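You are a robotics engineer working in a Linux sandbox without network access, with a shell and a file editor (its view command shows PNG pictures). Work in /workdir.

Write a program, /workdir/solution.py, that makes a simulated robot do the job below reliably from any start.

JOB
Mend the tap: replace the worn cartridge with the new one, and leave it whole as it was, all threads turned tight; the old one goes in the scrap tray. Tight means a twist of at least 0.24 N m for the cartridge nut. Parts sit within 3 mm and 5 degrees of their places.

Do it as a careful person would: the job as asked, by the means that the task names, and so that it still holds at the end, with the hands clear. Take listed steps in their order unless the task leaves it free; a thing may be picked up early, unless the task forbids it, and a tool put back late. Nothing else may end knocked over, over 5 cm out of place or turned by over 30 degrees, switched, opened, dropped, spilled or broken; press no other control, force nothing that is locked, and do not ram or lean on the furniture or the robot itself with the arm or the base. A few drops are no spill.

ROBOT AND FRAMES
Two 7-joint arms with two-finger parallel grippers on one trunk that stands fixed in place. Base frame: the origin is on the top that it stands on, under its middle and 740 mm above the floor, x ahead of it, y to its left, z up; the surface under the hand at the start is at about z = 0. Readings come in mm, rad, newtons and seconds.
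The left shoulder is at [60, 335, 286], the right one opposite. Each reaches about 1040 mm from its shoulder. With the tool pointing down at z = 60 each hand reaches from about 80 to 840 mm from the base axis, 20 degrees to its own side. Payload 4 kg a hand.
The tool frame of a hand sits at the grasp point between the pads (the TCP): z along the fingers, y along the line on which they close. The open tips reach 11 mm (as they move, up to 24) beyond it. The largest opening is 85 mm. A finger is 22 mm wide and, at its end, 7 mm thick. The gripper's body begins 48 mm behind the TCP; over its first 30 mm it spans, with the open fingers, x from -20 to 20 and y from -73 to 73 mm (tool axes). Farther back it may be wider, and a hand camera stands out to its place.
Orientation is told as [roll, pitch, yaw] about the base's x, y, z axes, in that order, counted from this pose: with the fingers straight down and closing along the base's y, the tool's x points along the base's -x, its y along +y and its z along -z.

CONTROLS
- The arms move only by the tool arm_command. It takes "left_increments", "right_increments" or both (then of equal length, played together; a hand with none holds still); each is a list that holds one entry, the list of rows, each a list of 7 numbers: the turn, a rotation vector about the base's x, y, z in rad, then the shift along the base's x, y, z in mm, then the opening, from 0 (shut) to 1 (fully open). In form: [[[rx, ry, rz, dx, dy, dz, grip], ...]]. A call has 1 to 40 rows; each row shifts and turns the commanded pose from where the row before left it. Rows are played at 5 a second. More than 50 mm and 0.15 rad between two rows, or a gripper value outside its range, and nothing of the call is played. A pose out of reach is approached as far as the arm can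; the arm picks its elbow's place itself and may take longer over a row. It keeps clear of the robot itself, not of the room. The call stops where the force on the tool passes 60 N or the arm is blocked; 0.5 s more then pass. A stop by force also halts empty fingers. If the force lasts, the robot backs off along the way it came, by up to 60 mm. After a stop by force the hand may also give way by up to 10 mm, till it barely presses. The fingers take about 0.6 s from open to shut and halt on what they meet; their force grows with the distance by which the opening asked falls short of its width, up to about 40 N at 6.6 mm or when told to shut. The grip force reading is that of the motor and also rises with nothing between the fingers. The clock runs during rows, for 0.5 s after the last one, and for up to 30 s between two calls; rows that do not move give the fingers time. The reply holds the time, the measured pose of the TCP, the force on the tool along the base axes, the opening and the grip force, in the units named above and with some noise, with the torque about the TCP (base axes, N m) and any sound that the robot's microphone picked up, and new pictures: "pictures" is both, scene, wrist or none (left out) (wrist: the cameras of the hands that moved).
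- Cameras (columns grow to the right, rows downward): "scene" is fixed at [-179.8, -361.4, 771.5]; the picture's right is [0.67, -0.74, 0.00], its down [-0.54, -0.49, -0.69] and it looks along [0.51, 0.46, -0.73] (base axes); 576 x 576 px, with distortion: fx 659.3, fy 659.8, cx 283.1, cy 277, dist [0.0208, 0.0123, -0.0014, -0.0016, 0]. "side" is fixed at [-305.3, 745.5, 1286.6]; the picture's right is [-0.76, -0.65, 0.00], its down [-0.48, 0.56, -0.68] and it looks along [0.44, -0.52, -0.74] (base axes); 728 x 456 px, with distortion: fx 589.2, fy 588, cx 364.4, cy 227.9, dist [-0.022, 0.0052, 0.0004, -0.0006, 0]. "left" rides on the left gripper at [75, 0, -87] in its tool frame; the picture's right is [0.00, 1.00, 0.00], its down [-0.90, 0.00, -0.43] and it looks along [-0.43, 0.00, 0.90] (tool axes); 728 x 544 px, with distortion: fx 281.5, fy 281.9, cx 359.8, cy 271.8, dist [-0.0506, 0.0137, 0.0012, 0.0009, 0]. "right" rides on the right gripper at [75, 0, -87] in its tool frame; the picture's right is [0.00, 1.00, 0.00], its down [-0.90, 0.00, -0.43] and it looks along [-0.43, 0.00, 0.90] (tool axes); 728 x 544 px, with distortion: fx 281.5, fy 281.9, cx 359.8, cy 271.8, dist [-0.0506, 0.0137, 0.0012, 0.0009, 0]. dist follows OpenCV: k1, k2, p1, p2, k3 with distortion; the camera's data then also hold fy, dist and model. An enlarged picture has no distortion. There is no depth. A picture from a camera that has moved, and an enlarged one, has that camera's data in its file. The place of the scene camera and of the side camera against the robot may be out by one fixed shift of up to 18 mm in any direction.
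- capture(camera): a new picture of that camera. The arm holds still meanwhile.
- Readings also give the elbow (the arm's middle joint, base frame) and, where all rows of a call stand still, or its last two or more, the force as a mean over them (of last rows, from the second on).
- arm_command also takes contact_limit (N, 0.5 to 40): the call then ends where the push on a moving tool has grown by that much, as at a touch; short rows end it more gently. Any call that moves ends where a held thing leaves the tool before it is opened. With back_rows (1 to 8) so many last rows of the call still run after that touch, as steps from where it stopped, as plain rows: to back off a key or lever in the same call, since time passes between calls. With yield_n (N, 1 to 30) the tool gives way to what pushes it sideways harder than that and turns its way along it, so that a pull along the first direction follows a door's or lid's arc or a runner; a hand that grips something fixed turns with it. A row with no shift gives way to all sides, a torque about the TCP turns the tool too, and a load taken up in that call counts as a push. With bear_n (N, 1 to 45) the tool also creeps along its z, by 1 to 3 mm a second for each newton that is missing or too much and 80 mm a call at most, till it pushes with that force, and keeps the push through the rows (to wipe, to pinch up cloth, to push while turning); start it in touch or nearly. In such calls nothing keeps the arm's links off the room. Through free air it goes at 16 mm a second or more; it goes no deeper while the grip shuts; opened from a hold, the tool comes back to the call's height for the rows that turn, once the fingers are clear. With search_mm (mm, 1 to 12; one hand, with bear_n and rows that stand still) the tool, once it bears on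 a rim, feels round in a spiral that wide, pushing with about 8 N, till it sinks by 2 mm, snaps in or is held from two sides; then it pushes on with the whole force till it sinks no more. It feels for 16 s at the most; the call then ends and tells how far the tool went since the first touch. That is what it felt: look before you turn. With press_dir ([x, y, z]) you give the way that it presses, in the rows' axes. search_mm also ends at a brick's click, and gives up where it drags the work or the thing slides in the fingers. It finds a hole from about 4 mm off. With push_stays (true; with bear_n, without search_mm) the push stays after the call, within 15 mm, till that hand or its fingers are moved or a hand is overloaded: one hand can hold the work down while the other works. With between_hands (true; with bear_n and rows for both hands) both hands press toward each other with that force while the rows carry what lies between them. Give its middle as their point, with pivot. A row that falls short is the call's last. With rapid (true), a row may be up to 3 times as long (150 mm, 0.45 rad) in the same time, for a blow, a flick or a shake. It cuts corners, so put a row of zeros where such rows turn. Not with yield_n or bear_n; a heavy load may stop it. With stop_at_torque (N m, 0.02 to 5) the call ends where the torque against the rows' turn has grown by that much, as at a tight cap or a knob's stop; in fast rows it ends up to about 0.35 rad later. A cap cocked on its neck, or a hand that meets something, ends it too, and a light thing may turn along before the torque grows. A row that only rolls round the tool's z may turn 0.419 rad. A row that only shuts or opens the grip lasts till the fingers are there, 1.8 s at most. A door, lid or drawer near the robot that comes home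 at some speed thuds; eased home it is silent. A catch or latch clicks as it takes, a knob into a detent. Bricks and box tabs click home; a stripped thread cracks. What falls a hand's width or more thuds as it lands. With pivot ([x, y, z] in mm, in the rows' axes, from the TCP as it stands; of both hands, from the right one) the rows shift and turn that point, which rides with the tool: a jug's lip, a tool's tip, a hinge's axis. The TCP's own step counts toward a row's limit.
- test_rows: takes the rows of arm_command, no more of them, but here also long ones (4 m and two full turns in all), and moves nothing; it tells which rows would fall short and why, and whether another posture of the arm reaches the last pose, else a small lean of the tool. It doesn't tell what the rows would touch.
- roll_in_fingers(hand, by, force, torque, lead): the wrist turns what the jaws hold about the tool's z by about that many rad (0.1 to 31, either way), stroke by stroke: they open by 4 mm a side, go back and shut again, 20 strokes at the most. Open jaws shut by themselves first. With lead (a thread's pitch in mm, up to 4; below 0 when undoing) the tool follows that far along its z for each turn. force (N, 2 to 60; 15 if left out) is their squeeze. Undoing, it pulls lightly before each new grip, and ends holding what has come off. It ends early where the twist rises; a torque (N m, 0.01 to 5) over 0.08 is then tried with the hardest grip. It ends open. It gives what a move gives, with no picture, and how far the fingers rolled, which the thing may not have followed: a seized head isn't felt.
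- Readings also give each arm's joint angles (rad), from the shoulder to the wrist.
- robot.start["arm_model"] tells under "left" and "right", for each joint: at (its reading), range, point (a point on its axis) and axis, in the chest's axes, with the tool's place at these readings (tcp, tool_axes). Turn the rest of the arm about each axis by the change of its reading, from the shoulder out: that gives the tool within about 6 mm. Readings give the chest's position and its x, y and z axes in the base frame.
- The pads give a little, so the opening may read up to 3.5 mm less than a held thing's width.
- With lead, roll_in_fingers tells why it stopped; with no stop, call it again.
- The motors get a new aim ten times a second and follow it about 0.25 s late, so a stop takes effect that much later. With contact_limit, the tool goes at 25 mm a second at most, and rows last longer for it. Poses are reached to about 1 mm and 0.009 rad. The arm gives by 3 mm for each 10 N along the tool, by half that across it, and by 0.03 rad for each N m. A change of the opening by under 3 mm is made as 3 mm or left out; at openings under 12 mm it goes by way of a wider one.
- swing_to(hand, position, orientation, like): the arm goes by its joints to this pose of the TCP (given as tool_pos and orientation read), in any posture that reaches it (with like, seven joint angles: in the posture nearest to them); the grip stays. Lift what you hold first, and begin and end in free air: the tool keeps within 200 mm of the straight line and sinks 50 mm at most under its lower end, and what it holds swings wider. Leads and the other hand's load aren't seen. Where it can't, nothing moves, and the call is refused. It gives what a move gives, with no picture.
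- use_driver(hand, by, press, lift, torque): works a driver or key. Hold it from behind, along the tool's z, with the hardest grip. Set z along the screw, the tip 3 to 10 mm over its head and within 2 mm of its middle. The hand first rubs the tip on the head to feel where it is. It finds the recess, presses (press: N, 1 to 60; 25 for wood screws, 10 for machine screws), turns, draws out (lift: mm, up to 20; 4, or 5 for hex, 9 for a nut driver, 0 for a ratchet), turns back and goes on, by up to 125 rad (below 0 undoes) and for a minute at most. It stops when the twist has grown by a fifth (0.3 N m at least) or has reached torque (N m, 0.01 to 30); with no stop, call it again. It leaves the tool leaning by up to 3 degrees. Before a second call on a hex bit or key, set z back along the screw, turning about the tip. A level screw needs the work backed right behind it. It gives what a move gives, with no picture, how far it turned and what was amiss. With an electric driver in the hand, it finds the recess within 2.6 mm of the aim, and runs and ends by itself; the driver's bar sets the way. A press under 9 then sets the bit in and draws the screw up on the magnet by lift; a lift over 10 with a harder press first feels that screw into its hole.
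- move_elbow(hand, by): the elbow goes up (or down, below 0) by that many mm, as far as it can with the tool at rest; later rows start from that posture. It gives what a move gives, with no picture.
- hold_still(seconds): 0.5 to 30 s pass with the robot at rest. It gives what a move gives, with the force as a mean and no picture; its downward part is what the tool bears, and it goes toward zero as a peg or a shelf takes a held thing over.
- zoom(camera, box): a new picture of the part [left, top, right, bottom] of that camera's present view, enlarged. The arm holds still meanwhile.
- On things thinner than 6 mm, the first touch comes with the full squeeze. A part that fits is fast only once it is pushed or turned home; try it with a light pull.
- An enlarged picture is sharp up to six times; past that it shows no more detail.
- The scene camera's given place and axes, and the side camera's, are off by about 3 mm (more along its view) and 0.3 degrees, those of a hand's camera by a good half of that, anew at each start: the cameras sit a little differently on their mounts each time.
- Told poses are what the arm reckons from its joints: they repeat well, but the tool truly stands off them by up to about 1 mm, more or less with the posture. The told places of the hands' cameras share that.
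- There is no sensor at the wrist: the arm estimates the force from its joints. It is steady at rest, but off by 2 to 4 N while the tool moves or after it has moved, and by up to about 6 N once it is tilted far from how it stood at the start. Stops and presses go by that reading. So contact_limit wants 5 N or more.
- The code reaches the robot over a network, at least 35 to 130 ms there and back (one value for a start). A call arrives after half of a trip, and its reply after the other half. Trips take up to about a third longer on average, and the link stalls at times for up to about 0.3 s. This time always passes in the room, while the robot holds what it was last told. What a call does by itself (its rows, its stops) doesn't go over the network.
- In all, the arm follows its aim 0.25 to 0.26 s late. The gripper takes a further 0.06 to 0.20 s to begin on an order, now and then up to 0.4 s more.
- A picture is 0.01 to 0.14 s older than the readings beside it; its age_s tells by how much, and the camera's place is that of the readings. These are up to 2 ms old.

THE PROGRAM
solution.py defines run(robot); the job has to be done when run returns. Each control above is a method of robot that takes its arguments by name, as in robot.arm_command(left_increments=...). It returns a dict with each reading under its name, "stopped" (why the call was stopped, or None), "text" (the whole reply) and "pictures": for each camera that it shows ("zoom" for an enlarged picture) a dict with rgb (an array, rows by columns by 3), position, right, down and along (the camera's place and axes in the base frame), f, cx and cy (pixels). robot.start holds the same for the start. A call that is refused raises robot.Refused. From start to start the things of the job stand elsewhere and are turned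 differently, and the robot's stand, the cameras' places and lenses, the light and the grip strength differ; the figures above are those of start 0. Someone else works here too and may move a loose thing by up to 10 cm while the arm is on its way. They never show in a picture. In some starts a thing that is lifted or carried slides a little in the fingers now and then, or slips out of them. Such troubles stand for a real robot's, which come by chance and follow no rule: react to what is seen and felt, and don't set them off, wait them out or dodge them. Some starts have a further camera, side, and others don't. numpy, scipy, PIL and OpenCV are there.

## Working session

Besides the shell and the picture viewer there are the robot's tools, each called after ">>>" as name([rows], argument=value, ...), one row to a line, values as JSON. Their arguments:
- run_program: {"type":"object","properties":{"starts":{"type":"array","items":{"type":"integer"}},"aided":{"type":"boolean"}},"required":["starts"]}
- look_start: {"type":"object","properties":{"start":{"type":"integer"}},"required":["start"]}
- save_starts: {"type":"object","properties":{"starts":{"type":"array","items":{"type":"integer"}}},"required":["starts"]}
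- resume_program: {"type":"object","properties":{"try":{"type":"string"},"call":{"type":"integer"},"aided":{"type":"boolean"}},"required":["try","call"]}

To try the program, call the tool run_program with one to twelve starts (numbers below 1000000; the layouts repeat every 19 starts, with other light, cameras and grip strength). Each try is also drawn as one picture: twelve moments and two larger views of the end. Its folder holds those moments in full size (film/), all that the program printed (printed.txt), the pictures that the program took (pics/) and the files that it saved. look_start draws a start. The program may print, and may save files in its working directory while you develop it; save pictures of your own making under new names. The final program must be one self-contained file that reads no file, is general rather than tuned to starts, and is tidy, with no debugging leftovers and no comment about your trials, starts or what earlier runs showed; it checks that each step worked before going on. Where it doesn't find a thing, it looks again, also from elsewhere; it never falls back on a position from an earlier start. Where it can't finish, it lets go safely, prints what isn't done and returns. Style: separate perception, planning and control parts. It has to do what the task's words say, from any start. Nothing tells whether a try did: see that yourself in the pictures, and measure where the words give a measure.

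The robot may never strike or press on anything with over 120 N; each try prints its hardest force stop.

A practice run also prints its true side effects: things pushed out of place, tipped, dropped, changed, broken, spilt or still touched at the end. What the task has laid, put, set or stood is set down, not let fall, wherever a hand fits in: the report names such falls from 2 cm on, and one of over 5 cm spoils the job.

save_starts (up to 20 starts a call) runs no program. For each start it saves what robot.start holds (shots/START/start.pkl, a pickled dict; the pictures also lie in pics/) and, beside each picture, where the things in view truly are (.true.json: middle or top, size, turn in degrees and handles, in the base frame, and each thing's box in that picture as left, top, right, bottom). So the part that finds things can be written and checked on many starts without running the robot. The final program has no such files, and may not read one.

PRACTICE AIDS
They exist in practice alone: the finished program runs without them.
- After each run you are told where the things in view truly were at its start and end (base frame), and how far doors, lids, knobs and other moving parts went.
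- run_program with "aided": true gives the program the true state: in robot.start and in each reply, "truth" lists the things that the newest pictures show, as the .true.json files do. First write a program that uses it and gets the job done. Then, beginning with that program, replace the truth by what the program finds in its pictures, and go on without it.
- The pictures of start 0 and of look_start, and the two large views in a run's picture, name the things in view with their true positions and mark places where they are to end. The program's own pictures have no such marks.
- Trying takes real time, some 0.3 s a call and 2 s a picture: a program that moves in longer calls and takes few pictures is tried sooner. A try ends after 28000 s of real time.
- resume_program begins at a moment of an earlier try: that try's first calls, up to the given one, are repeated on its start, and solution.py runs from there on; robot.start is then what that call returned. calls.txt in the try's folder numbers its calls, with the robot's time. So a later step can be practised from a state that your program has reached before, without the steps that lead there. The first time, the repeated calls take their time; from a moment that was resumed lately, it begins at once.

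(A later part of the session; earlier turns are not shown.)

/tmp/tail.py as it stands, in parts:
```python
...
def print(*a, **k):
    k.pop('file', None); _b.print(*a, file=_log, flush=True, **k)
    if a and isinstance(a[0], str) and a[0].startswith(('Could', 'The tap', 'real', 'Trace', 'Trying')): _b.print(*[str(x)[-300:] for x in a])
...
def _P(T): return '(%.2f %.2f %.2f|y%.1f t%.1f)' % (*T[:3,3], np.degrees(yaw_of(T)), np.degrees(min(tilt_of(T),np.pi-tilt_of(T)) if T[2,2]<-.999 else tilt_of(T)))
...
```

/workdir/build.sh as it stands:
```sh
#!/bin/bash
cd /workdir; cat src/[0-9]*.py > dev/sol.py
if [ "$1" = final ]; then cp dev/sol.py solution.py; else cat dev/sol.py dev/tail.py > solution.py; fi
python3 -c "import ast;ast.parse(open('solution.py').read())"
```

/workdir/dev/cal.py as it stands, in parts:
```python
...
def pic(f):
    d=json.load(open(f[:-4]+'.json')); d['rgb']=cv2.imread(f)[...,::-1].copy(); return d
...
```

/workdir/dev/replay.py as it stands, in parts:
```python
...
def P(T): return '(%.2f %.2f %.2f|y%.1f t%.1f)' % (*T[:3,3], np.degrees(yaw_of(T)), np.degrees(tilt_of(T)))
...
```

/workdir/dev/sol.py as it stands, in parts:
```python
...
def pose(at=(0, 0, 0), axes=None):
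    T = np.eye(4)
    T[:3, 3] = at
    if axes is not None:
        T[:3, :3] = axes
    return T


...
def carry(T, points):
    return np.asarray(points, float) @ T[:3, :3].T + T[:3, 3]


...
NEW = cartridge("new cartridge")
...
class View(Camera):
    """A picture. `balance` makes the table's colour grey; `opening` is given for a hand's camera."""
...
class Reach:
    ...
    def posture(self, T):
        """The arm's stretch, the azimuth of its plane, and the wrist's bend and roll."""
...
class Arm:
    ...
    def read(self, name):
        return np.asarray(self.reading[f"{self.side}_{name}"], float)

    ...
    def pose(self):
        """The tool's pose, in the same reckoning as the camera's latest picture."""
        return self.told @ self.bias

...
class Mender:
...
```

View /workdir/runs/063_start146/film.png

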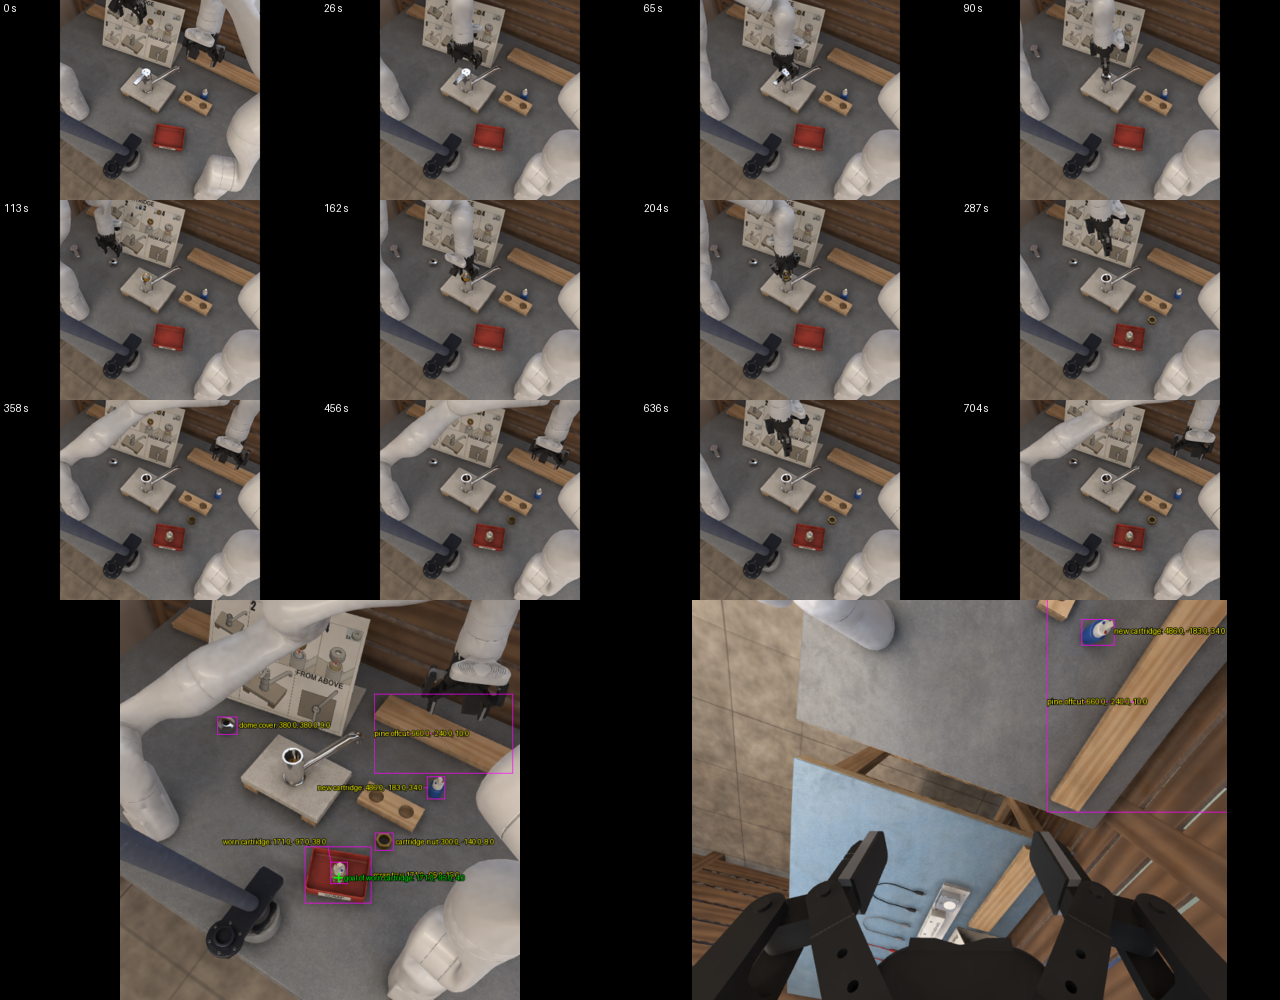

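```bash
cd /workdir; cat src/40_plan.py
```

```text
# ======================================================================================
# Planning: what the arm reaches, what is in the way, and how to take hold of a part
# ======================================================================================

STAND_OFF = 60
JAW_GAP = 16
LEANS = 0.3, 0.75, 0.9, 1.03, 1.11, 1.19, 1.27, 1.35   # rad that the hand may lean to let go of a tipped part
PITCHES = np.radians([*range(-165, 181, 15), -129, -113, 113, 129])
DRAG_OPENING = 14
TOPPLE = 40   # mm that the fingertips draw a part to tip it over
DETOURS = [(turned, outward) for outward in (0, -80, 80, -160) for turned in (0.5, 0, 1)]

# A grasp is the hand's pose in the part's frame, with the mm that the hand keeps in reserve
# and the `gap` by which the jaws open wider; a load is a part with its pose in the hand.
Grasp = namedtuple("Grasp", "pose width reserve pitch cost gap", defaults=(0, 0, JAW_GAP))
Load = namedtuple("Load", "part pose")

# A target is an upright pose for a part. Where it may also be let go of tipped, to topple
# by itself, `tipping` gives the cost of that from the angle.
Target = namedtuple("Target", "pose cost tipping", defaults=(0, None))


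def righting_cost(tip):
    """A part that is tipped by more than about a rad no longer falls on its foot."""
    return 8 * tip + 50 * max(0, tip - 0.88)


def laying_cost(tip):
    return 0.3 * tip


def leaning_cost(lean):
    return np.inf if lean > LEANS[-1] + 0.03 else 1.5 * lean + 3 * max(0, lean - 1.05)


def line(a, b, step=15.0):
    """Poses on the straight way from a to b, without a."""
    distance, angle = apart(a, b)
    count = max(1, int(np.ceil(max(distance / step, angle / 0.12))))
    shift, rotation = b[:3, 3] - a[:3, 3], rotation_between(a, b)
    return [nudged(a, a[:3, 3], shift * k / count, rotation * k / count) for k in range(1, count + 1)]


def backed(T, by):
    return T @ pose((0, 0, -by))


def lean_of(T):
    """The rotation vector that tips a hand from straight down to how it stands."""
    axis = np.cross(-EZ, T[:3, 2])
    return unit(axis) * np.arctan2(norm(axis), -T[2, 2])


class Reach:
    """A rough model of one arm, with its elbow up. It keeps away from the ground-plan points
    in `other_arm` and from the `barred` poses, which it has turned out not to reach."""

    def __init__(self, start, side):
        model = start["arm_model"][side]
        joints = np.array(model["point"])
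        self.shoulder = joints[1] + start["chest position"]
        self.upper, self.fore, self.hand = norm(np.diff([*joints[1::2], model["tcp"]], axis=0))
        self.sense = np.sign(model["axis"][0][2])
        self.other_arm, self.barred = np.zeros((0, 2)), []

    def forearm(self, T):
        """The wrist's place, and the forearm's direction toward it."""
        span = T[:3, 3] - self.hand * T[:3, 2] - self.shoulder
        stretch, azimuth = norm(span), np.arctan2(span[1], span[0])
        cosine = (self.fore ** 2 + stretch ** 2 - self.upper ** 2) / (2 * self.fore * stretch)
        rise = np.arcsin(span[2] / stretch) - np.arccos(np.clip(cosine, -1, 1))
        return self.shoulder + span, np.r_[np.cos(rise) * np.array([np.cos(azimuth), np.sin(azimuth)]), np.sin(rise)]

    def posture(self, T):
        """The arm's stretch, the azimuth of its plane, and the wrist's bend and roll."""
        wrist, forearm = self.forearm(T)
        span = wrist - self.shoulder
        stretch, azimuth = norm(span), np.arctan2(span[1], span[0])
        hinge = np.cross(forearm, T[:3, 2])
        bend = np.arctan2(norm(hinge), forearm @ T[:3, 2])
        if hinge[1] * np.cos(azimuth) < hinge[0] * np.sin(azimuth):
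            bend = -bend
        return stretch, azimuth, bend, np.arctan2(hinge @ T[:3, 0], -hinge @ T[:3, 1])

    def strain(self, T):
        """How awkward the pose is for the arm; endless where it is out of reach."""
        stretch, _, bend, roll = self.posture(T)
        if not (252 < stretch < self.upper + self.fore - 10 and 0.1 < bend < 1.98 and abs(roll) < 2.65):
            return np.inf
        elbow_room = self.elbow_room(T)
        if elbow_room < 0 or any(alike(T, B, 12, 0.25) for B in self.barred):
            return np.inf
        return (0.3 * (roll / 2.65) ** 4 + (max(0, 330 - stretch, stretch - 640, 60 - elbow_room) / 100) ** 2
                + 2 * (stretch < 268 or bend < 0.25))

    def gap_to_other_arm(self, points):
        """How much nearer to the other arm a wrist over each of the points may come."""
        return np.min(norm(points[:, None, :2] - self.other_arm), 1, initial=1e3) - 135

    def elbow_room(self, T):
        return self.gap_to_other_arm(carry(T, [(0, 0, -170), (0, 0, -self.hand)])).min()

    def polar(self, T):
        """The pose as radius, azimuth and height about the shoulder, unwrapped yaw and lean."""
        x, y = T[:2, 3] - self.shoulder[:2]
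        lean = lean_of(T)
        yaw = yaw_of(pose(axes=turn(-lean, 1) @ T[:3, :3]))
        _, azimuth, _, roll = self.posture(T)
        about = azimuth + np.pi + roll
        return np.r_[np.hypot(x, y), np.arctan2(y, x), T[2, 3], about + wrap(yaw - about), lean]

    def from_polar(self, c):
        at = np.r_[self.shoulder[:2] + c[0] * np.array([np.cos(c[1]), np.sin(c[1])]), c[2]]
        return pose(at, turn(c[4:], 1) @ turn(EZ, c[3]) @ DOWN)

    def over(self, at, roll):
        """The hand pointing down at a place, with the wrist at that roll."""
        x, y = at[:2] - self.shoulder[:2]
        return hand_down(at, np.arctan2(y, x) + np.pi + roll)

    def arc(self, a, b):
        """Poses from a to b round the shoulder, turning the way that the wrist can."""
        return self.sweep(self.polar(a), self.polar(b))

    def sweep(self, ca, cb):
        gaps = np.abs(cb - ca)
        length = norm(gaps[:3] * (1, max(ca[0], cb[0]), 1))
        count = max(1, int(np.ceil(max(length / 38, (gaps[3] + norm(gaps[4:])) / 0.138))))
        return [self.from_polar(c) for c in np.linspace(ca, cb, count + 1)[1:]]

    def detour(self, a, b, turned, outward):
        """The arc bent outward in its middle, where that share of the hand's turn is done."""
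        ca, cb = self.polar(a), self.polar(b)
        if (turned, outward) == DETOURS[0]:
            return self.sweep(ca, cb)
        via = (ca + cb) / 2
        via[0] += outward
        via[3:] = ca[3:] + turned * (cb[3:] - ca[3:])
        via[3] += (0.5 - turned) * (cb[1] - ca[1])
        return self.sweep(ca, via) + self.sweep(via, cb)


class World:
    """Where the things are believed to be."""

    def __init__(self):
        self.places = {shape: pose() for shape in (TRUNK, *ARM_FEET)}
        self.table = TableMap()

    def others(self, *but):
        return [(shape, T) for shape, T in self.places.items() if shape not in but]

    def distance(self, points, but=(), cap=32.0):
        """How far each point is from the nearest thing, up to cap."""
        gaps = np.full(len(points), cap)
        centre = points.mean(0)
        spread = norm(points - centre).max()
        for shape, T in self.others(*but):
            if norm(carry(T, shape.middle) - centre) < spread + shape.radius + cap:
                own = carry(inverse(T), points)
                near = np.flatnonzero(np.all(np.abs(own - shape.middle) < shape.size / 2 + cap, 1))
                if len(near):
                    gaps[near] = np.minimum(gaps[near], shape.distance(own[near]))
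        return gaps

    def clearance(self, shape, T, but=()):
        points = carry(T, shape.skin)
        return min(self.distance(points, but).min(), (points[:, 2] - self.table.height(points)).min())

    def overlaps(self, part, T):
        points = carry(T, part.skin)
        return min(self.distance(points, [part]).min(), points[:, 2].min()) < -4.5

    def slides(self, part, shift):
        """Whether the part can slide by the shift without meeting anything or going over an edge."""
        T = self.places[part]
        level = carry(T, part.skin)[:, 2].min()
        under = carry(T, part.pivot) * (1, 1, 0) + shift + circle_edge(18, level - 3, 14)[:, :3]
        gaps = [self.clearance(part, S, [part]) for S in line(raised(T, 3), shifted(T, shift + 3 * EZ), 8)]
        return min(gaps) > -1 and (level < 10 or self.distance(under, [part]).max() < 0)

    def resting_places(self, middle):
        """Points all over the table and what is on it, where a small part could lie."""
        places = middle + lattice(ticks_within(650, 6), ticks_within(650, 6), [12])
        places[:, 2] += self.table.height(places)
        for shape, top in TOPS:
            if shape in self.places:
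                on_top = carry(inverse(self.places[shape]), places * (1, 1, 0) + (top - 1) * EZ)
                places[shape.distance(on_top) < 0, 2] = top + 12
        return places[places[:, 2] < 80]

    def at_rest(self, part, T):
        """A fitted pose made to rest just on the level that it is close to, and upright if it nearly is."""
        for level in (*self.levels_near(T[:3, 3]), part.seat):
            if tilt_of(T) < (0.04 if level == part.seat else 0.06) and abs(level - T[2, 3]) < 1.4:
                return upright(np.r_[T[:2, 3], level], yaw_of(T))
            rise = level - carry(T, part.skin)[:, 2].min()
            if 0 < rise < 3.5 and level != part.seat:
                return raised(T, rise)
        return T

    def levels_near(self, spot):
        """The heights on which a part near the spot could have come to rest."""
        levels = {0.0}
        for shape, top in TOPS:
            if shape in self.places:
                if shape.distance(carry(inverse(self.places[shape]), np.r_[spot[:2], top])) < 25:
                    levels.add(top)
        return sorted(levels)


@functools.lru_cache(maxsize=None)
def grasps_of(part):
    grasps = []
    for grip in part.grips:
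        for spin, pitch in itertools.product(grip.spins, PITCHES):
            axes = turn(EZ, spin) @ turn(EY, pitch) @ DOWN
            at = grip.height * EZ - axes[:, 2] * (tip_reach(grip.width) - grip.bite)
            grasp = Grasp(pose(at, axes), grip.width, 2.5, abs(pitch), grip.cost)
            grasps += [grasp, grasp._replace(reserve=0.8, cost=grip.cost + 0.8, gap=JAW_GAP / 2)]
    return grasps


class Planner:
    def __init__(self, world, reach):
        self.world, self.reach = world, reach

    def room(self, T, opening, load=None, but=()):
        """The least gap between the hand, with its load and its forearm, and the things round it."""
        shapes = [(shape, T) for shape in gripper(round(opening))]
        if load:
            shapes.append((load.part, T @ load.pose))
        wrist, along = self.reach.forearm(T)
        forearm = self.world.distance(spaced(wrist, wrist - 240 * along, 40), but, 85.0).min() - 50
        return min(forearm, *(self.world.clearance(shape, S, but) for shape, S in shapes))

    def routes(self, start, goal, opening, load=None):
        """Free ways up, over and down from start to goal: the direct one first, then detours,
        and at last those that leave out the way straight up or the way straight down."""
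        margins = [min(15, self.room(T, opening, load) - 2) for T in (start, goal)]
        elbow_room = min(25, *map(self.reach.elbow_room, (start, goal))) - 2

        def free(path, margin):
            return (min(map(self.reach.elbow_room, path)) >= elbow_room
                    and all(self.room(T, opening, load) >= margin for T in path[::2] + path[1::2]))

        def rises(T, margin):
            for z in np.arange(max(start[2, 3], goal[2, 3]), 480, 25):
                rise = line(T, raised(T, z - T[2, 3]), 30)
                T = rise[-1] if free(rise, min(margin, 5)) else T
                yield T

        ups, downs = (list(rises(T, margin)) for T, margin in zip((start, goal), margins))
        for ends in ((ups, downs), (itertools.repeat(start), downs), (ups, itertools.repeat(goal))):
            for detour in DETOURS:
                for a, b in zip(*ends):
                    over = self.reach.detour(a, b, *detour)
                    if free(over, min(margins)):
                        yield line(start, a, 30) + over + line(b, goal, 30)
                        break

    def way_out(self, hand, opening, load):
        """The hand's pose once it has drawn its load clear: straight up or else back along the tool."""
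        lifted = [raised(hand, STAND_OFF), backed(hand, 1.5 * STAND_OFF)]
        near = self.world.clearance(load.part, hand @ load.pose, [load.part])
        for out in lifted:
            if np.isfinite(self.reach.strain(out)) and all(
                    self.room(T, opening, None, [load.part]) > 2
                    and self.world.clearance(load.part, T @ load.pose, [load.part]) > min(near, 0) - 4
                    for T in line(hand, out, 20)):
                return out
        return None

    def tightness(self, part, T, grasp):
        """How cramped it is to take or leave the part at pose T; endless where it can't be done."""
        hand, wide = T @ grasp.pose, grasp.width + grasp.gap
        least = np.inf
        for opening in (wide, grasp.width):
            tips, rest = (self.world.clearance(shape, hand, [part]) for shape in gripper(round(opening)))
            if min(tips, rest) < grasp.reserve:
                return np.inf
            least = min(least, rest, 2 * self.world.clearance(gripper(round(opening))[0], raised(hand, 6), [part]))
        hover = backed(hand, STAND_OFF)
        least = min(least, *(self.room(S, wide, None, [part]) for S in line(hand, hover, 15)))
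        if (least < grasp.reserve or np.isinf(self.reach.strain(hover))
                or self.way_out(hand, grasp.width, Load(part, inverse(grasp.pose))) is None):
            return np.inf
        return 2 * max(0, 1 - least / 16) ** 2 + max(0, 6 - least) / 2

    def awkwardness(self, hand):
        cost = leaning_cost(np.arccos(np.clip(-hand[2, 2], -1, 1)))
        return cost if np.isinf(cost) else cost + self.reach.strain(hand)

    def placings(self, part, grasp, targets):
        """The (cost, target) pairs that the arm reaches with this grasp, the cheapest first."""
        ways = tippings(part, grasp, targets[0].tipping) if targets else []
        options = ((target.pose @ tipped, target.cost + cost) for target in targets for tipped, cost in ways)
        costs = ((cost + self.awkwardness(T @ grasp.pose), T) for T, cost in options)
        return sorted((c for c in costs if np.isfinite(c[0])), key=lambda c: c[0])

    def placing(self, part, grasp, targets, bound=np.inf):
        """The best (cost, target) for a part in this grasp, or None if none beats the bound."""
        best = None
        for cost, T in self.placings(part, grasp, targets)[:60]:
            if cost >= bound:
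                break
            cost += self.tightness(part, T, grasp._replace(gap=JAW_GAP))
            if cost < bound:
                best, bound = (cost, T), cost
        return best

    def grasp(self, part, T, targets, pitch=np.pi):
        """The best grasp of the part at pose T that also takes it to one of the targets."""
        if not targets:
            return None
        grasps = [off_the_ground(part, T, g) for g in grasps_of(part) if g.pitch <= pitch and (T @ g.pose)[2, 2] < -0.3]
        cheapest = min(targets, key=lambda target: target.cost)

        def least_to_come(grasp):
            if cheapest.tipping is None:
                return cheapest.cost + leaning_cost(grasp.pitch)
            return cheapest.cost + min(leaning_cost(lean) + cheapest.tipping(grasp.pitch - lean)
                                       for lean in np.minimum(LEANS, grasp.pitch))

        ranked = [(g.cost + self.awkwardness(T @ g.pose), least_to_come(g), g) for g in grasps]
        best, bound = None, np.inf
        for cost, to_come, grasp in sorted(ranked, key=lambda r: r[0] + r[1]):
            if cost + to_come >= bound - 0.08:
                break
            cost += self.tightness(part, T, grasp) if fits_the_jaws(part, grasp) else np.inf
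            placing = cost + to_come < bound - 0.08 and self.placing(part, grasp, targets, bound - cost)
            if placing:
                best, bound = grasp, cost + placing[0]
        return best

    def parking(self, part, tap):
        """Targets for the part to stand on new spots of the table near the tap, with room to work round them."""
        ticks = ticks_within(500, 20)
        spots = tap[:3, 3] + lattice(ticks, ticks, [0])
        ground, shoulder = self.world.table.free_radius(spots), self.reach.shoulder[:2]
        low, high = (self.world.distance(spots + z * EZ, [part], 120.0) for z in (19, 110))
        high = np.minimum(high, self.reach.gap_to_other_arm(spots) + 20)
        room = np.min([ground, low, high], 0)
        if part in self.world.places:
            room[norm(spots - self.world.places[part][:3, 3]) < 50] = 0
        radius = norm(spots[:, :2] - shoulder)
        cramped = (np.minimum(ground + 30, high) < 65) | (low < 20) | (np.abs(radius - 490) > 215)
        cramped = cv2.filter2D(cramped.reshape(len(ticks), -1) * 1.0, -1, disc(6) / disc(6).sum()).ravel()
        past_trunk = norm(np.linspace(shoulder, spots[:, :2], 12)).min(0)
        costs = ((norm(spots - tap[:3, 3]) / 380) ** 2 + 4 * np.maximum(1 - room / 100, 0) ** 2 + 6 * cramped
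                 + np.maximum(0, np.maximum(340 - radius, radius - 600)) / 80 + np.maximum(0, 150 - past_trunk) / 50)
        chosen = []
        for i in np.argsort(costs):
            if (len(chosen) < 8 and room[i] > 45 and 285 < radius[i] < 690
                    and all(norm(spots[i] - spots[k]) > 50 for k in chosen)):
                chosen.append(i)
        targets = [(upright(spots[i], yaw), costs[i]) for i in chosen for yaw in np.arange(12) * np.pi / 6]
        return [Target(T, cost, righting_cost) for T, cost in targets if self.roomy(part, T)]

    def roomy(self, part, T):
        points = carry(T, part.skin)
        return (self.world.clearance(part, raised(T, 18), [part]) > 17
                and self.world.table.free_radius(points).min() > 20 and self.world.distance(points, [part]).min() > 25)

    def glides(self, part, hand, goal):
        """Whether the hand, with its fingertips at the part, has a free way to the goal."""
        return (np.isfinite(self.awkwardness(goal))
                and all(self.room(T, DRAG_OPENING, None, [part]) > 3 for T in line(hand, goal)))

    def touchings(self, part):
        """The free poses in which the fingertips bear on top of the part, the easiest first."""
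        return sorted((hand for hand in touches(part, self.world.places[part])
                       if self.glides(part, hand, hand) and self.glides(part, hand, backed(hand, STAND_OFF))),
                      key=self.awkwardness)

    def drags(self, part, targets):
        """Strokes, as the hand's first pose and its shift, that draw a part to where it can be taken
        to one of the targets."""
        T, hands = self.world.places[part], self.touchings(part)
        for length in (60, 30, 100):
            shifts = [length * turn(EZ, a)[:, 0] for a in np.arange(16) * np.pi / 8]
            shifts.sort(key=lambda shift: -self.world.clearance(part, shifted(T, shift + 25 * EZ), [part]))
            for shift in (shift for shift in shifts if self.world.slides(part, shift)):
                hand = next((hand for hand in hands if self.glides(part, hand, shifted(hand, shift))), None)
                after = shifted(T, 0.75 * shift)
                if hand is not None and (on_its_side(part, T) or self.grasp(part, after, targets)):
                    yield hand, shift

    def topplings(self, part):
        """Strokes that draw a part over from its side onto its foot."""
        axis = self.world.places[part][:3, 2]
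        shift = -TOPPLE * unit(axis * (1, 1, 0))
        if self.world.slides(part, 0.7 * shift):
            astride = (hand for hand in self.touchings(part) if abs(hand[:3, 1] @ axis) < 0.3)
            strokes = ((hand, shift) for hand in astride if self.glides(part, hand, shifted(hand, shift)))
            yield from itertools.islice(strokes, 4)

    def scrapping(self):
        """Targets for the worn cartridge in the tray."""
        tray = self.world.places[TRAY]
        return [Target(tray @ upright((x, y, TRAY_FLOOR), yaw), np.hypot(x, y) / 60, laying_cost)
                for x in (0, -28, 28) for y in (0, -14, 14) for yaw in np.arange(8) * np.pi / 4]

    def viewpoints(self, point, height, count):
        """Free hand poses from which the camera sees the point from different sides."""
        options = []
        for roll in np.arange(-2.4, 2.5, 0.4):
            spots = (point + (dx, dy, height + dz) for dz in (0, 50, 110)
                     for dx, dy in ((0, 0), (60, 0), (-60, 0), (0, 60), (0, -60), (110, 0), (-110, 0)))
            for T in (self.reach.over(at, roll) for at in spots):
                eye = carry(T, MOUNT[:3, 3])
                ahead = carry(inverse(T), point)
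                if (ahead[0] > -0.3 * ahead[2] and np.isfinite(self.reach.strain(T)) and self.room(T, WIDEST) > 20
                        and not screened(point[None], eye, [(s, S) for s, S in self.world.others()
                                                            if s in (SPOUT, BODY, SLAB)]).any()):
                    options.append((T, unit(eye - point)))
                    break
        chosen = options[len(options) // 2:][:1]
        while 0 < len(chosen) < min(count, len(options)):
            chosen.append(max(options, key=lambda o: min(norm(o[1] - c[1]) for c in chosen)))
        return sorted((T for T, _ in chosen), key=lambda T: self.reach.posture(T)[3])

    def high_poses(self, radii, rolls):
        """Free poses high over the table, at these distances from the shoulder."""
        poses = [self.reach.from_polar([radius, azimuth, 380, azimuth + np.pi + roll, 0, 0, 0])
                 for radius in radii for azimuth in ticks_within(1.55, 0.3) for roll in rolls]
        return [T for T in poses if np.isfinite(self.reach.strain(T)) and self.room(T, WIDEST) > 20]

    def lookout(self, visited):
        """The high pose that is farthest from the visited ones."""
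        def novelty(T):
            return min(norm(carry(T, (-60, 0, 0)) - carry(S, (-60, 0, 0))) for S in visited)

        return max(self.high_poses((300, 420, 540), (-2, 0, 2)), key=novelty, default=None)

    def perches(self):
        """High poses in which the upper arm stands upright, the farthest from the other arm first."""
        return sorted(self.high_poses([310], [0]),
                      key=lambda T: abs(self.reach.polar(T)[1]) - self.reach.elbow_room(T) / 100)

    def restings(self, start, busy, gain):
        """Where an idle hand at start can swing to be farther from the busy points by `gain`, the farthest first."""
        radius, azimuth, z, yaw = self.reach.polar(start)[:4]
        elbow_room = min(40, self.reach.elbow_room(start))

        def distance(T):
            arm = spaced(self.reach.shoulder, T[:3, 3], 40)
            return min(norm(arm[-3:, None, :2] - busy[:, :2]).min(), 450)

        options = []
        for way in (1, -1):
            for swing in way * np.arange(0.15, 2.0, 0.15):
                T = self.reach.from_polar([radius, azimuth + swing, z, yaw + swing, 0, 0, 0])
                if abs(azimuth + swing) > 2 or self.room(T, WIDEST) < 30 or self.reach.elbow_room(T) < elbow_room:
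                    break
                if distance(T) > distance(start) + gain:
                    options.append((5 * abs(swing) - distance(T), T))
        return [T for _, T in sorted(options, key=lambda option: option[0])]


def lowest(hand, opening):
    """How low the hand comes while the jaws open from a grip."""
    pieces = gripper(round(opening)) + gripper(round(opening + JAW_GAP))
    return hand[2, 3] + min((piece.skin @ hand[2, :3]).min() for piece in pieces)


def on_its_side(part, T):
    """Whether it is the lever and lies on its side, with its handle in the way of the fingers."""
    return part is LEVER and abs(T[2, 2]) < 0.3


def touches(part, T):
    """The poses in which the hand has its fingertips on top of the part, over its pivot."""
    points, centre = carry(T, part.skin), carry(T, part.pivot)
    top = np.r_[centre[:2], points[norm(points[:, :2] - centre[:2]) < 25, 2].max()]
    for spin, pitch in itertools.product(FACETS, np.radians(np.arange(-60, 61, 20))):
        axes = turn(EZ, spin) @ turn(EY, pitch) @ DOWN
        tips = gripper(DRAG_OPENING)[0].skin @ axes.T
        yield pose(top - tips[tips[:, 2] < tips[:, 2].min() + 0.5].mean(0), axes)


def off_the_ground(part, T, grasp):
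    """The grasp moved up till the hand clears what the part lies on; it costs a poorer hold."""
    hand = T @ grasp.pose
    lack = max(0, carry(T, part.skin)[:, 2].min() + grasp.reserve + 0.1 - lowest(hand, grasp.width))
    return grasp._replace(pose=inverse(T) @ raised(hand, lack), cost=grasp.cost + (lack / 20 if lack < 10 else np.inf))


def tippings(part, grasp, tipping):
    """(pose, cost) pairs for letting go of a part, in its target's frame: tipped where that's allowed
    and spares the hand from leaning too far, and as low as the part and the hand let it."""
    if tipping is None:
        return [(pose(), 0)]
    lean, options = lean_of(grasp.pose), []
    for tip in {max(0, norm(lean) - most) for most in LEANS}:
        T = nudged(pose(), part.pivot, 0, -unit(lean) * tip)
        T = raised(T, -carry(T, part.skin)[:, 2].min())
        fall = max(0, 2.7 - lowest(T @ grasp.pose, grasp.width))
        if fall < 18 and carry(T, part.pivot)[2] + fall < part.pivot[2] + 30:
            options.append((raised(T, fall), tipping(tip) + fall / 10))
    return options


def fits_the_jaws(part, grasp):
    """Whether the pads are all of the hand that touches the part."""
    points = carry(inverse(grasp.pose), part.skin)
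    tips, rest = gripper(round(grasp.width + 4))
    return tips.distance(points).min() > 0.8 and rest.distance(points).min() > 3


def choose_side(start, places):
    """The arm for which the places lie best."""
    def worst(side):
        radii = [norm(p[:2] - Reach(start, side).shoulder[:2]) for p in places]
        return max(max(0.6 * (320 - r), r - 580) for r in radii)

    return min(("right", "left"), key=worst)
```

>>> run_program(starts=[146])

```text
start 146: the program ran to its end; ended at 480 s after 322 calls; force stops 0; side effects: none; picture: runs/064_start146/film.png
truly, at the start (base frame, mm): new cartridge middle [448.0, -128.0, 34.0], turned 133.0 degrees; dome cover middle [320.0, 120.0, 134.0], turned -90.0 degrees; tap lever middle [289.0, 120.0, 160.0], turned -90.0 degrees; scrap top [171.0, -95.0, 4.0], turned -68.0 degrees; leaflet middle [578.0, 324.0, 133.0], turned -81.0 degrees; scrap tray middle [171.0, -95.0, 15.0], turned -68.0 degrees
truly, at the end (base frame, mm): new cartridge middle [320.0, 120.0, 121.0], turned -89.0 degrees; cartridge nut middle [320.0, 120.0, 130.0], turned -113.0 degrees; dome cover middle [320.0, 120.0, 134.0], turned -91.0 degrees; tap lever middle [289.0, 120.0, 160.0], turned -91.0 degrees; worn cartridge middle [170.0, -97.0, 38.0], turned -110.0 degrees; scrap top [171.0, -95.0, 4.0], turned -68.0 degrees; leaflet middle [578.0, 324.0, 133.0], turned -81.0 degrees; scrap tray middle [171.0, -95.0, 15.0], turned -68.0 degrees
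The tap is mended.
real 705s cpu 31s calls 237 mem 457 MB
```

```bash
cd /workdir; grep -n "standing\|== step\|survey" runs/064_start146/log.txt | cut -c1-260 | head -30; sed -n 185,258p runs/063_start146/calls.txt | tr '\n' ';'; cat dev/res.sh; python - <<'E'
import json,glob,numpy as np,sys
sys.path[:0]=['dev']
from cal import *
for f in sorted(glob.glob('runs/063_start146/pics/*.png'))[-75:-40]:
    v=View(pic(f),pose()); print(f[-14:],P(v.hand))
E
```

```text
21:  survey ('left', '(320.42 120.02 0.00|y-0.0 t0.0)', {'SPOUT': '(320.42 120.02 0.00|y-34.0 t0.0)', 'BLOCK': '(390.20 -110.29 0.00|y-0.3 t0.0)', 'LEAFLET': '(485.42 308.73 -0.00|y-81.1 t0.0)', 'TRAY': '(170.57 -95.76 -0.00|y112.1 t0.0)', 'NEW': '(448.30 -128
22:== step 0 done (find the tap, the tray and the new cartridge) call 43 t=53
28:  #2 standing LEVER (319.93 120.04 144.00|y0.2 t0.0) s=0.74  [0.5s]
47:  #6 standing LEVER (340.09 620.20 0.00|y59.6 t0.0) s=0.71  [0.5s]
48:== step 1 done (take off the lever) call 66 t=86
53:  #7 standing DOME (320.51 120.24 125.20|y-0.1 t0.0) s=0.78  [0.2s]
72:  #11 standing DOME (379.60 380.19 -0.00|y59.9 t0.0) s=0.72  [0.1s]
73:== step 2 done (take off the dome cover) call 88 t=115
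78:  #12 standing NUT (320.41 120.17 122.00|y-0.0 t0.0) s=0.84  [0.2s]
141:  #16 standing NUT (300.71 -140.49 0.00|y0.2 t0.0) s=0.81  [0.2s]
142:== step 3 done (unscrew the nut) call 154 t=225
146:  #17 standing WORN (320.36 120.53 87.00|y-1.2 t0.0) s=0.68  [0.4s]
163:  #21 standing WORN (170.65 -96.53 4.00|y-20.9 t0.0) s=0.61  [0.4s]
164:== step 4 done (put the worn cartridge in the scrap tray) call 176 t=251
168:  #22 standing NEW (448.52 -128.15 -0.00|y-137.1 t0.0) s=0.70  [0.3s]
188:== step 5 done (put in the new cartridge) call 199 t=282
192:  #27 standing NUT (300.60 -140.32 0.00|y0.2 t0.0) s=0.83  [0.3s]
258:== step 6 done (screw the nut tight) call 268 t=404
262:  #33 standing DOME (379.70 380.12 -0.00|y60.0 t0.0) s=0.74  [0.1s]
288:  #37 standing DOME (320.14 120.05 125.20|y-0.4 t0.0) s=0.71  [0.1s]
289:== step 7 done (push on the dome cover) call 299 t=445
293:  #38 standing LEVER (340.25 620.26 0.00|y59.6 t0.0) s=0.72  [0.6s]
311:  #42 standing LEVER (320.41 120.09 144.00|y-0.3 t0.0) s=0.75  [0.5s]
312:== step 8 done (push on the lever) call 321 t=478
185 265.0 s test_rows;186 269.0 s arm_command;187 269.0 s zoom;188 274.0 s test_rows;189 282.3 s arm_command;190 282.4 s capture;191 282.5 s test_rows;192 287.1 s arm_command;193 287.1 s capture;194 287.3 s test_rows;195 291.8 s arm_command;196 291.9 s capture;197 292.6 s test_rows;198 303.5 s arm_command;199 305.3 s arm_command;200 306.1 s arm_command;201 307.7 s arm_command;202 308.4 s arm_command;203 308.6 s test_rows;204 310.5 s arm_command;205 310.6 s zoom;206 310.7 s test_rows;207 315.3 s arm_command;208 315.4 s zoom;209 315.5 s test_rows;210 319.5 s arm_command;211 319.6 s zoom;212 326.7 s move_elbow;213 326.8 s test_rows;214 335.2 s arm_command;215 335.3 s capture;216 335.4 s test_rows;217 340.0 s arm_command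;218 340.0 s capture;219 340.2 s test_rows;220 344.7 s arm_command;221 344.8 s capture;222 345.5 s test_rows;223 353.7 s arm_command;224 355.5 s arm_command;225 356.3 s arm_command;226 357.9 s arm_command;227 358.6 s arm_command;228 358.8 s test_rows;229 360.7 s arm_command;230 360.8 s zoom;231 362.7 s move_elbow;232 362.8 s test_rows;233 367.4 s arm_command;234 367.4 s zoom;235 367.6 s test_rows;236 371.6 s arm_command;237 371.6 s zoom;238 376.8 s test_rows;239 385.2 s arm_command;240 385.3 s capture;241 385.4 s test_rows;242 389.9 s arm_command;243 390.0 s capture;244 390.1 s test_rows;245 394.7 s arm_command;246 394.8 s capture;247 395.5 s test_rows;248 403.5 s arm_command;249 404.9 s arm_command;250 405.7 s arm_command;251 406.5 s arm_command;252 407.2 s arm_command;253 407.4 s test_rows;254 409.9 s arm_command;255 410.0 s zoom;256 410.1 s test_rows;257 414.7 s arm_command;258 414.8 s zoom;#!/bin/bash
# dev/res.sh run step [extra.py]
cd /workdir; ./build.sh
sed "s#^RESUME = None#RESUME = ('/workdir/runs/$1', $2)#" dev/tail.py > /tmp/tail.py && cat dev/sol.py /tmp/tail.py $3 > solution.py; grep "== step $2" runs/$1/log.txt
s/066_zoom.png (320.94 120.34 231.12|y172.7 t180.0)
s/070_zoom.png (339.99 621.07 85.49|y-127.9 t179.6)
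s/072_zoom.png (340.91 620.55 38.05|y-127.4 t179.6)
s/077_zoom.png (340.82 620.36 84.30|y-127.4 t179.4)
s/082_zoom.png (320.90 120.41 210.88|y127.5 t179.9)
s/091_zoom.png (320.70 119.35 209.97|y127.6 t179.8)
s/094_zoom.png (381.41 380.70 84.26|y-172.7 t179.5)
s/097_zoom.png (381.46 379.88 36.17|y-172.2 t179.2)
s/104_zoom.png (382.24 379.89 85.02|y-172.2 t179.0)
s/108_zoom.png (320.86 119.84 211.42|y119.6 t179.9)
s/167_zoom.png (321.37 121.21 223.04|y-119.1 t179.7)
s/170_zoom.png (300.15 -139.74 90.09|y120.3 t179.4)
s/173_zoom.png (300.03 -139.27 41.38|y119.9 t179.5)
s/179_zoom.png (300.60 -139.54 87.86|y119.8 t179.5)
s/184_zoom.png (320.67 120.51 211.78|y142.5 t180.0)
s/189_zoom.png (320.87 119.74 211.98|y140.4 t179.7)
s/192_zoom.png (170.95 -96.58 130.27|y120.9 t179.4)
s/193_left.png (171.10 -96.35 130.31|y120.9 t179.4)
s/196_zoom.png (171.67 -95.50 82.91|y120.4 t179.4)
s/202_zoom.png (170.50 -95.34 127.91|y121.3 t179.3)
s/206_zoom.png (448.89 -127.87 124.91|y111.0 t179.8)
s/213_zoom.png (448.31 -128.32 144.05|y-7.3 t179.8)
s/216_zoom.png (448.77 -128.08 146.35|y129.6 t180.0)
s/220_zoom.png (448.77 -128.18 144.41|y-115.4 t180.0)
s/223_left.png (318.47 121.72 329.68|y3.1 t179.5)
s/227_left.png (321.40 122.03 329.51|y140.7 t179.6)
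s/230_left.png (317.54 122.18 329.51|y-81.7 t180.0)
s/240_zoom.png (448.73 -129.07 144.58|y-7.7 t179.9)
s/243_zoom.png (449.50 -129.11 145.85|y130.2 t179.9)
s/247_zoom.png (447.41 -127.06 144.00|y-115.4 t180.0)
s/251_left.png (318.88 121.88 329.07|y3.2 t179.9)
s/255_left.png (319.03 121.48 329.82|y140.6 t180.0)
s/258_left.png (319.34 121.86 328.97|y-82.1 t179.6)
s/268_zoom.png (449.04 -128.64 144.54|y-7.7 t179.7)
s/272_zoom.png (449.01 -129.41 145.37|y129.9 t180.0)
```

```bash
cd /workdir; cat > dev/x146.py <<'E'
_po = Mender.put_on
def _put(self, part):
    if part is NEW:
        self.lost[NEW] = carry(self.world.places.pop(NEW), NEW.pivot); self.arm.grip = 1.0
        _pickle.dump(0, open('x.pkl', 'wb'))
    _po(self, part)
    raise KeyboardInterrupt
Mender.put_on = _put
_fo = Arm.follow
def _follow(self, path, **o):
    print('   follow', len(path), _P(self.pose), '->', _P(path[-1]), 'elbow', self.read('elbow'), 'max stretch %.0f' % max(self.reach.posture(T)[0] for T in path), 'rolls', np.array([self.reach.posture(T)[3] for T in path[::6]]))
    try: return _fo(self, path, **o)
    except Mishap:
        print(self.reading['text']); print(_ctx.get('test')); print([_P(T) for T in path]); raise
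Arm.follow = _follow
TRIES = 2
E
dev/res.sh 064_start146 4 dev/x146.py
```

```text
== step 4 done (put the worn cartridge in the scrap tray) call 176 t=251
```

>>> resume_program(try="runs/063_start146", call=187)

```text
start 146: the program ran to its end; ended at 373 s after 50 calls; force stops 0; side effects: none; picture: runs/065_start146/film.png
truly, at the start (base frame, mm): new cartridge middle [448.0, -128.0, 34.0], turned 133.0 degrees; dome cover middle [320.0, 120.0, 134.0], turned -90.0 degrees; tap lever middle [289.0, 120.0, 160.0], turned -90.0 degrees; scrap top [171.0, -95.0, 4.0], turned -68.0 degrees; leaflet middle [578.0, 324.0, 133.0], turned -81.0 degrees; scrap tray middle [171.0, -95.0, 15.0], turned -68.0 degrees
truly, at the end (base frame, mm): new cartridge middle [486.0, -183.0, 34.0], turned 138.0 degrees; cartridge nut middle [300.0, -140.0, 8.0], turned -90.0 degrees; dome cover middle [380.0, 380.0, 9.0], turned -30.0 degrees; tap lever middle [325.0, 594.0, 16.0], turned -30.0 degrees; worn cartridge middle [171.0, -97.0, 38.0], turned -110.0 degrees; scrap top [171.0, -95.0, 4.0], turned -68.0 degrees; pine offcut middle [660.0, -240.0, 10.0], turned -91.0 degrees; scrap tray middle [171.0, -95.0, 15.0], turned -68.0 degrees
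Trying again: the hand ended 134 mm and 0.15 rad from its aim.
Trying again: the hand ended 133 mm and 0.13 rad from its aim.
Could not put in the new cartridge: it did not work in 2 tries.
real 144s cpu 16s calls 24 mem 334 MB
```

```bash
cd /workdir; cut -c1-1500 runs/065_start146/log.txt | head -60
```

```text
    t270 l arm_ {} (448.01 -128.27 144.76|y-115.5 t0.0) w85.0 F[-2.2  0.1  0.2] q[ 1.02  0.84  0.33  1.13 -0.26  1.21 -1.83]  
   follow 34 (448.01 -128.27 144.76|y-115.5 t0.0) -> (448.30 -128.02 145.00|y-7.5 t0.0) elbow [228.   65.  566.1] max stretch 628 rolls [ 2.    1.17  0.35 -0.48 -1.3  -2.13]
    t277 l arm_ {} (447.87 -128.48 144.07|y-7.1 t0.4) w85.0 F[0.4 1.6 0.1] q[ 0.56  0.93 -0.69  1.12  0.56  1.26  2.06]  
   follow 20 (448.38 -127.65 144.01|y-7.1 t0.4) -> (448.30 -128.02 145.00|y130.0 t0.0) elbow [345.9 158.2 542.9] max stretch 628 rolls [-2.4 -1.6 -0.8 -0. ]
    t282 l arm_ {} (447.79 -128.84 146.21|y130.1 t0.5) w85.0 F[-0.2  2.1  0.6] q[ 0.79  0.83 -0.15  1.12  0.11  1.2  -0.06]  
   follow 17 (449.02 -128.35 145.94|y130.1 t0.5) -> (448.30 -128.02 145.00|y-115.4 t0.0) elbow [281.9 111.7 570. ] max stretch 629 rolls [-0.01  0.8   1.6 ]
    t286 l arm_ {} (447.49 -127.98 144.35|y-115.7 t0.3) w85.0 F[ 0.2 -0.5  1.3] q[ 1.02  0.84  0.33  1.13 -0.26  1.22 -1.83]  
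  #1 anyhow NEW (389.52 -149.55 21.53|y-100.4 t102.4) s=0.19  [6.0s]
   follow 39 (448.70 -128.14 144.43|y-115.6 t0.3) -> (318.77 121.92 329.67|y2.6 t0.0) elbow [230.1  66.  566. ] max stretch 702 rolls [ 1.99  1.99  1.14  0.29 -0.56 -1.41 -2.27]
    t301 l arm_ {} (317.30 121.76 330.04|y2.7 t0.0) w85.0 F[-0.7 -0.8  0. ] q[ 0.34  0.07 -0.36  1.72  0.03  1.36  2.39]  
   follow 20 (318.49 121.96 329.89|y2.8 t0.0) -> (319.11 121.19 330.33|y140.6 t0.2) elbow [ 89.1 325.8 706.1] max stretch 489 rolls [-2.41 -1.6  -0.8  -0.  ]
    t306 l arm_ {} (317.29 121.48 330.10|y140.5 t0.2) w85.0 F[ 1.8  0.3 -0.3] q[ 0.44  0.07 -0.25  1.72  0.01  1.36  0.  ]  
   follow 20 (318.85 121.87 330.16|y140.5 t0.4) -> (318.96 121.29 330.31|y-81.7 t0.0) elbow [ 87.9 322.9 706. ] max stretch 489 rolls [-0.01  0.8   1.6   2.41]
    t311 l arm_ {} (317.30 121.93 330.36|y-81.9 t0.3) w85.0 F[0.1 1.8 0.6] q[ 0.54  0.06 -0.15  1.72  0.01  1.35 -2.4 ]  
   follow 42 (318.87 122.15 330.55|y-81.9 t0.3) -> (479.00 -173.60 145.00|y14.9 t0.0) elbow [ 83.1 323.  705.9] max stretch 749 rolls [ 2.4   1.63  0.85  0.07 -0.71 -1.48 -2.  ]
    t319 l arm_ {} (473.37 -162.98 330.64|y23.4 t0.1) w85.0 F[-0.2  1.3 -0.2] q[ 0.85  1.05 -0.64  0.07  0.62  2.03  1.83]  ['left hand out of reach, approached as far as the arm can: row 35 (row 35: joint 4, 6 at its end (1 is at the shoulder); short by 10.0 mm and 0.14 rad)']
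    t320 l arm_ {} (473.97 -162.58 278.54|y23.5 t0.3) w85.0 F[-0.6  1.5  0.9] q[ 0.71  0.98 -0.74  0.51  0.61  1.76  1.68]  
t: 320.4
left_tool_pos: [474.6, -163.2, 278.3]
left_orientation: [-0.005, -0.003, 0.41]
left_wrist_force: [-0.6, 1.5, 0.9]
left_moment: [-0.12, -0.1, 0.24]
left_gripper_width: 85.2
left_gripper_force: 0.1
left_joint angles: [0.714, 0.977, -0.744, 0.51, 0.611, 1.756, 1.676]
left_elbow: [327.0, 109.0, 525.0]
right_tool_pos: [303.7, -476.2, 439.4]
right_orientation: [0.002, 0.002, -1.2]
right_wrist_force: [-0.7, 1.9, 1.9]
right_moment: [-0.26, 0.0, 0.03]
right_gripper_width: 85.2
right_gripper_force: 0.1
right_joint angles: [-0.216, -0.077, 0.297, 1.506, 0.019, 1.709, 2.457]
right_elbow: [29.1, -328.9, 705.9]
left joints allow a turn about the tool's z of: [1.396, -4.887]
chest position: [-0.1, -0.0, 285.9]
chest axes: [[1.0, 0.0, 0.0], [0.0, 1.0, 0.0], [0.0, 0.0, 1.0]]
every row is in reach
['(318.87 122.15 330.55|y-81.9 t0.3)', '(324.97 114.58 330.55|y-89.6 t0.3)', '(331.00 106.95 330.55|y-97.4 t0.3)', '(336.95 99.23 330.55|y-105.1 t0.3)', '(342.82 91.44 330.55|y-112.9 t0.3)', '(348.61 83.58 330.55|y-120.6 t0.3)', '(354.31 75.64 330.55|y-128.4 t0.3)', '(359.94 67.63 330.55|y-136.1 t0.3)', '(365.49 59.55 330.55|y-143.8 t0.3)', '(370.95 51.40 330.55|y-151.6 t0.2)', '(376.33 43.18 330.55|y-159.3 t0.2)', '(381.63 34.88 330.55|y-167.1 t0.2)', '(386.84 26.52 330.55|y-174.8 t0.2)', '(391.97 18.09 330.55|y177.5 t0.2)', '(397.01 9.59 330.55|y169.7 t0.2)', '(401.97 1.02 330.55|y162.0 t0.2)', '(406.84 -7.62 330.55|y154.2 t0.2)', '(411.62 -16.32 330.55|y146.5 t0.2)', '(416.31 -25.08 330.55|y138.8 t0.2)', '(420.92 -33.91 330.55|y131.0 t0.1)', '(425.43 -42.81 330.55|y123.3 t0.1)', '(429.86 -51.76 330.55|y115.5 t0.1)', '(434.20 -60.78 330.55|y107.8 t0.1)', '(438.44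 -69.86 330.55|y100.0 t0.1)', '(442.60 -79.00 330.55|y92.3 t0.1)', '(446.66 -88.21 330.55|y84.6 t0.1)', '(450.63 -97.47 330.55|y76.8 t0.1)', '(454.51 -106.79 330.55|y69.1 t0.1)', '(458.29 -116.16 330.55|y61.3 t0.1)', '(461.98 -125.60 330.55|y53.6 t0.0)', '(465.57 -135.09 330.55|y45.9 t0.0)', '(469.07 -144.64 330.55|y38.1 t0.0)', '(472.48 -154.24 330.55|y30.4 t0.0)', '(475.78 -163.89 330.55|y22.6 t0.0)', '(479.00 -173.60 330.55|y14.9 t0.0)', '(479.00 -173.60 304.04|y14.9 t0.0)', '(479.00 -173.60 277.53|y14.9 t0.0)', '(479.00 -173.60 251.03|y14.9 t0.0)', '(479.00 -173.60 224.52|y14.9 t0.0)', '(479.00 -173.60 198.01|y1
Trying again: the hand ended 134 mm and 0.15 rad from its aim.
    t321 l arm_ {} (473.97 -162.68 277.84|y23.5 t0.1) w85.0 F[-0.8  1.5  0.5] q[ 0.71  0.98 -0.74  0.51  0.61  1.76  1.68]  
    t322 l arm_ {} (473.77 -162.78 278.64|y23.3 t0.1) w85.0 F[-0.8  1.5  0.6] q[ 0.71  0.98 -0.74  0.51  0.61  1.76  1.68]  
    t323 l arm_ {} (473.87 -162.78 278.54|y23.5 t0.1) w85.0 F[-0.8  1.6  0.6] q[ 0.71  0.98 -0.74  0.51  0.61  1.76  1.68]  
   follow 10 (473.87 -162.78 278.54|y23.5 t0.1) -> (448.30 -128.02 145.00|y-7.5 t0.0) elbow [327. 108. 524.] max stretch 714 rolls [-1.85 -2.4 ]
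    t325 l arm_ {} (449.08 -128.44 145.25|y-7.7 t0.0) w85.0 F[0.1 0.5 0.7] q[ 0.53  0.97 -0.81  1.1   0.66  1.32  2.02]  
    t327 l move {'by': 300} (449.06 -128.33 144.17|y-7.7 t0.0) w85.0 F[-0.1  1.5 -0.8] q[ 0.7   0.86 -0.35  1.11  0.28  1.22  2.24]  ['left hand out of reach, approached as far as the arm can: row 1']
   follow 20 (449.06 -128.33 144.17|y-7.7 t0.0) -> (448.30 -128.02 145.00|y130.0 t0.0) elbow [305.9 129.1 562. ] max stretch 629 rolls [-2.41 -1.6  -0.8  -0.  ]
    t332 l arm_ {} (448.53 -129.25 145.47|y130.1 t0.1) w85.0 F[-0.8  0.4 -1. ] q[ 0.96  0.83  0.2   1.12 -0.16  1.21  0.1 ]  
   follow 17 (449.82 -129.01 145.78|y130.1 t0.0) -> (448.30 -128.02 145.00|y-115.4 t0.0) elbow [243.1  78.1 569. ] max stretch 631 rolls [0.  0.8 1.6]
    t336 l arm_ {} (447.02 -126.74 144.59|y-115.7 t0.3) w85.0 F[ 0.1  0.6 -0.2] q[ 1.18  0.88  0.68  1.16 -0.53  1.27 -1.66]  
  #2 anyhow NEW (390.95 -149.04 30.93|y-16.6 t114.1) s=0.13  [6.3s]
   follow 39 (447.83 -126.83 144.91|y-115.8 t0.2) -> (318.77 121.92 329.67|y2.6 t0.0) elbow [191.  30. 550.] max stretch 699 rolls [ 2.    2.    1.14  0.29 -0.56 -1.41 -2.27]
    t351 l arm_ {} (317.54 121.40 330.20|y2.4 t0.2) w85.0 F[-0.1  0.   0.6] q[0.68 0.06 0.   1.73 0.   1.35 2.42]  
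   follow 20 (318.64 121.29 329.69|y2.5 t0.0) -> (319.11 121.19 330.33|y140.6 t0.2) elbow [ 82.  318.9 706.1] max stretch 489 rolls [-2.41 -1.61 -0.8  -0.  ]
    t356 l arm_ {} (317.78 121.26 330.29|y140.5 t0.3) w85.0 F[-1.   0.4 -0.2] q[ 0.72  0.06  0.05  1.73 -0.01  1.36  0.02]  
   follow 20 (318.65 121.51 330.60|y140.5 t0.2) -> (318.96 121.29 330.31|y-81.7 t0.0) elbow [ 82.  318.  706.1] max stretch 488 rolls [-0.    0.8   1.6   2.41]
    t360 l arm_ {} (318.02 121.06 330.10|y-81.5 t0.2) w85.0 F[-0.1 -0.6  1.1] q[ 0.77  0.05  0.1   1.73 -0.01  1.35 -2.39]  
   follow 42 (319.23 121.31 330.10|y-81.6 t0.2) -> (478.81 -173.47 145.00|y14.9 t0.0) elbow [ 79.9 318.1 706. ] max stretch 748 rolls [ 2.41  1.63  0.85  0.07 -0.7  -1.48 -2.  ]
    t369 l arm_ {} (473.97 -163.26 330.80|y22.6 t0.1) w85.0 F[-0.4  0.4 -0.2] q[ 0.86  1.05 -0.5   0.06  0.48  2.03  1.85]  ['left hand out of reach, approached as far as the arm can: row 35 (row 35: joint 4, 6 at its end (1 is at the shoulder); short by 10.0 mm and 0.14 rad)']
    t370 l arm_ {} (474.17 -163.26 277.60|y22.6 t0.3) w85.0 F[-0.8  1.4  1. ] q[ 0.75  0.95 -0.54  0.51  0.44  1.74  1.74]  
```

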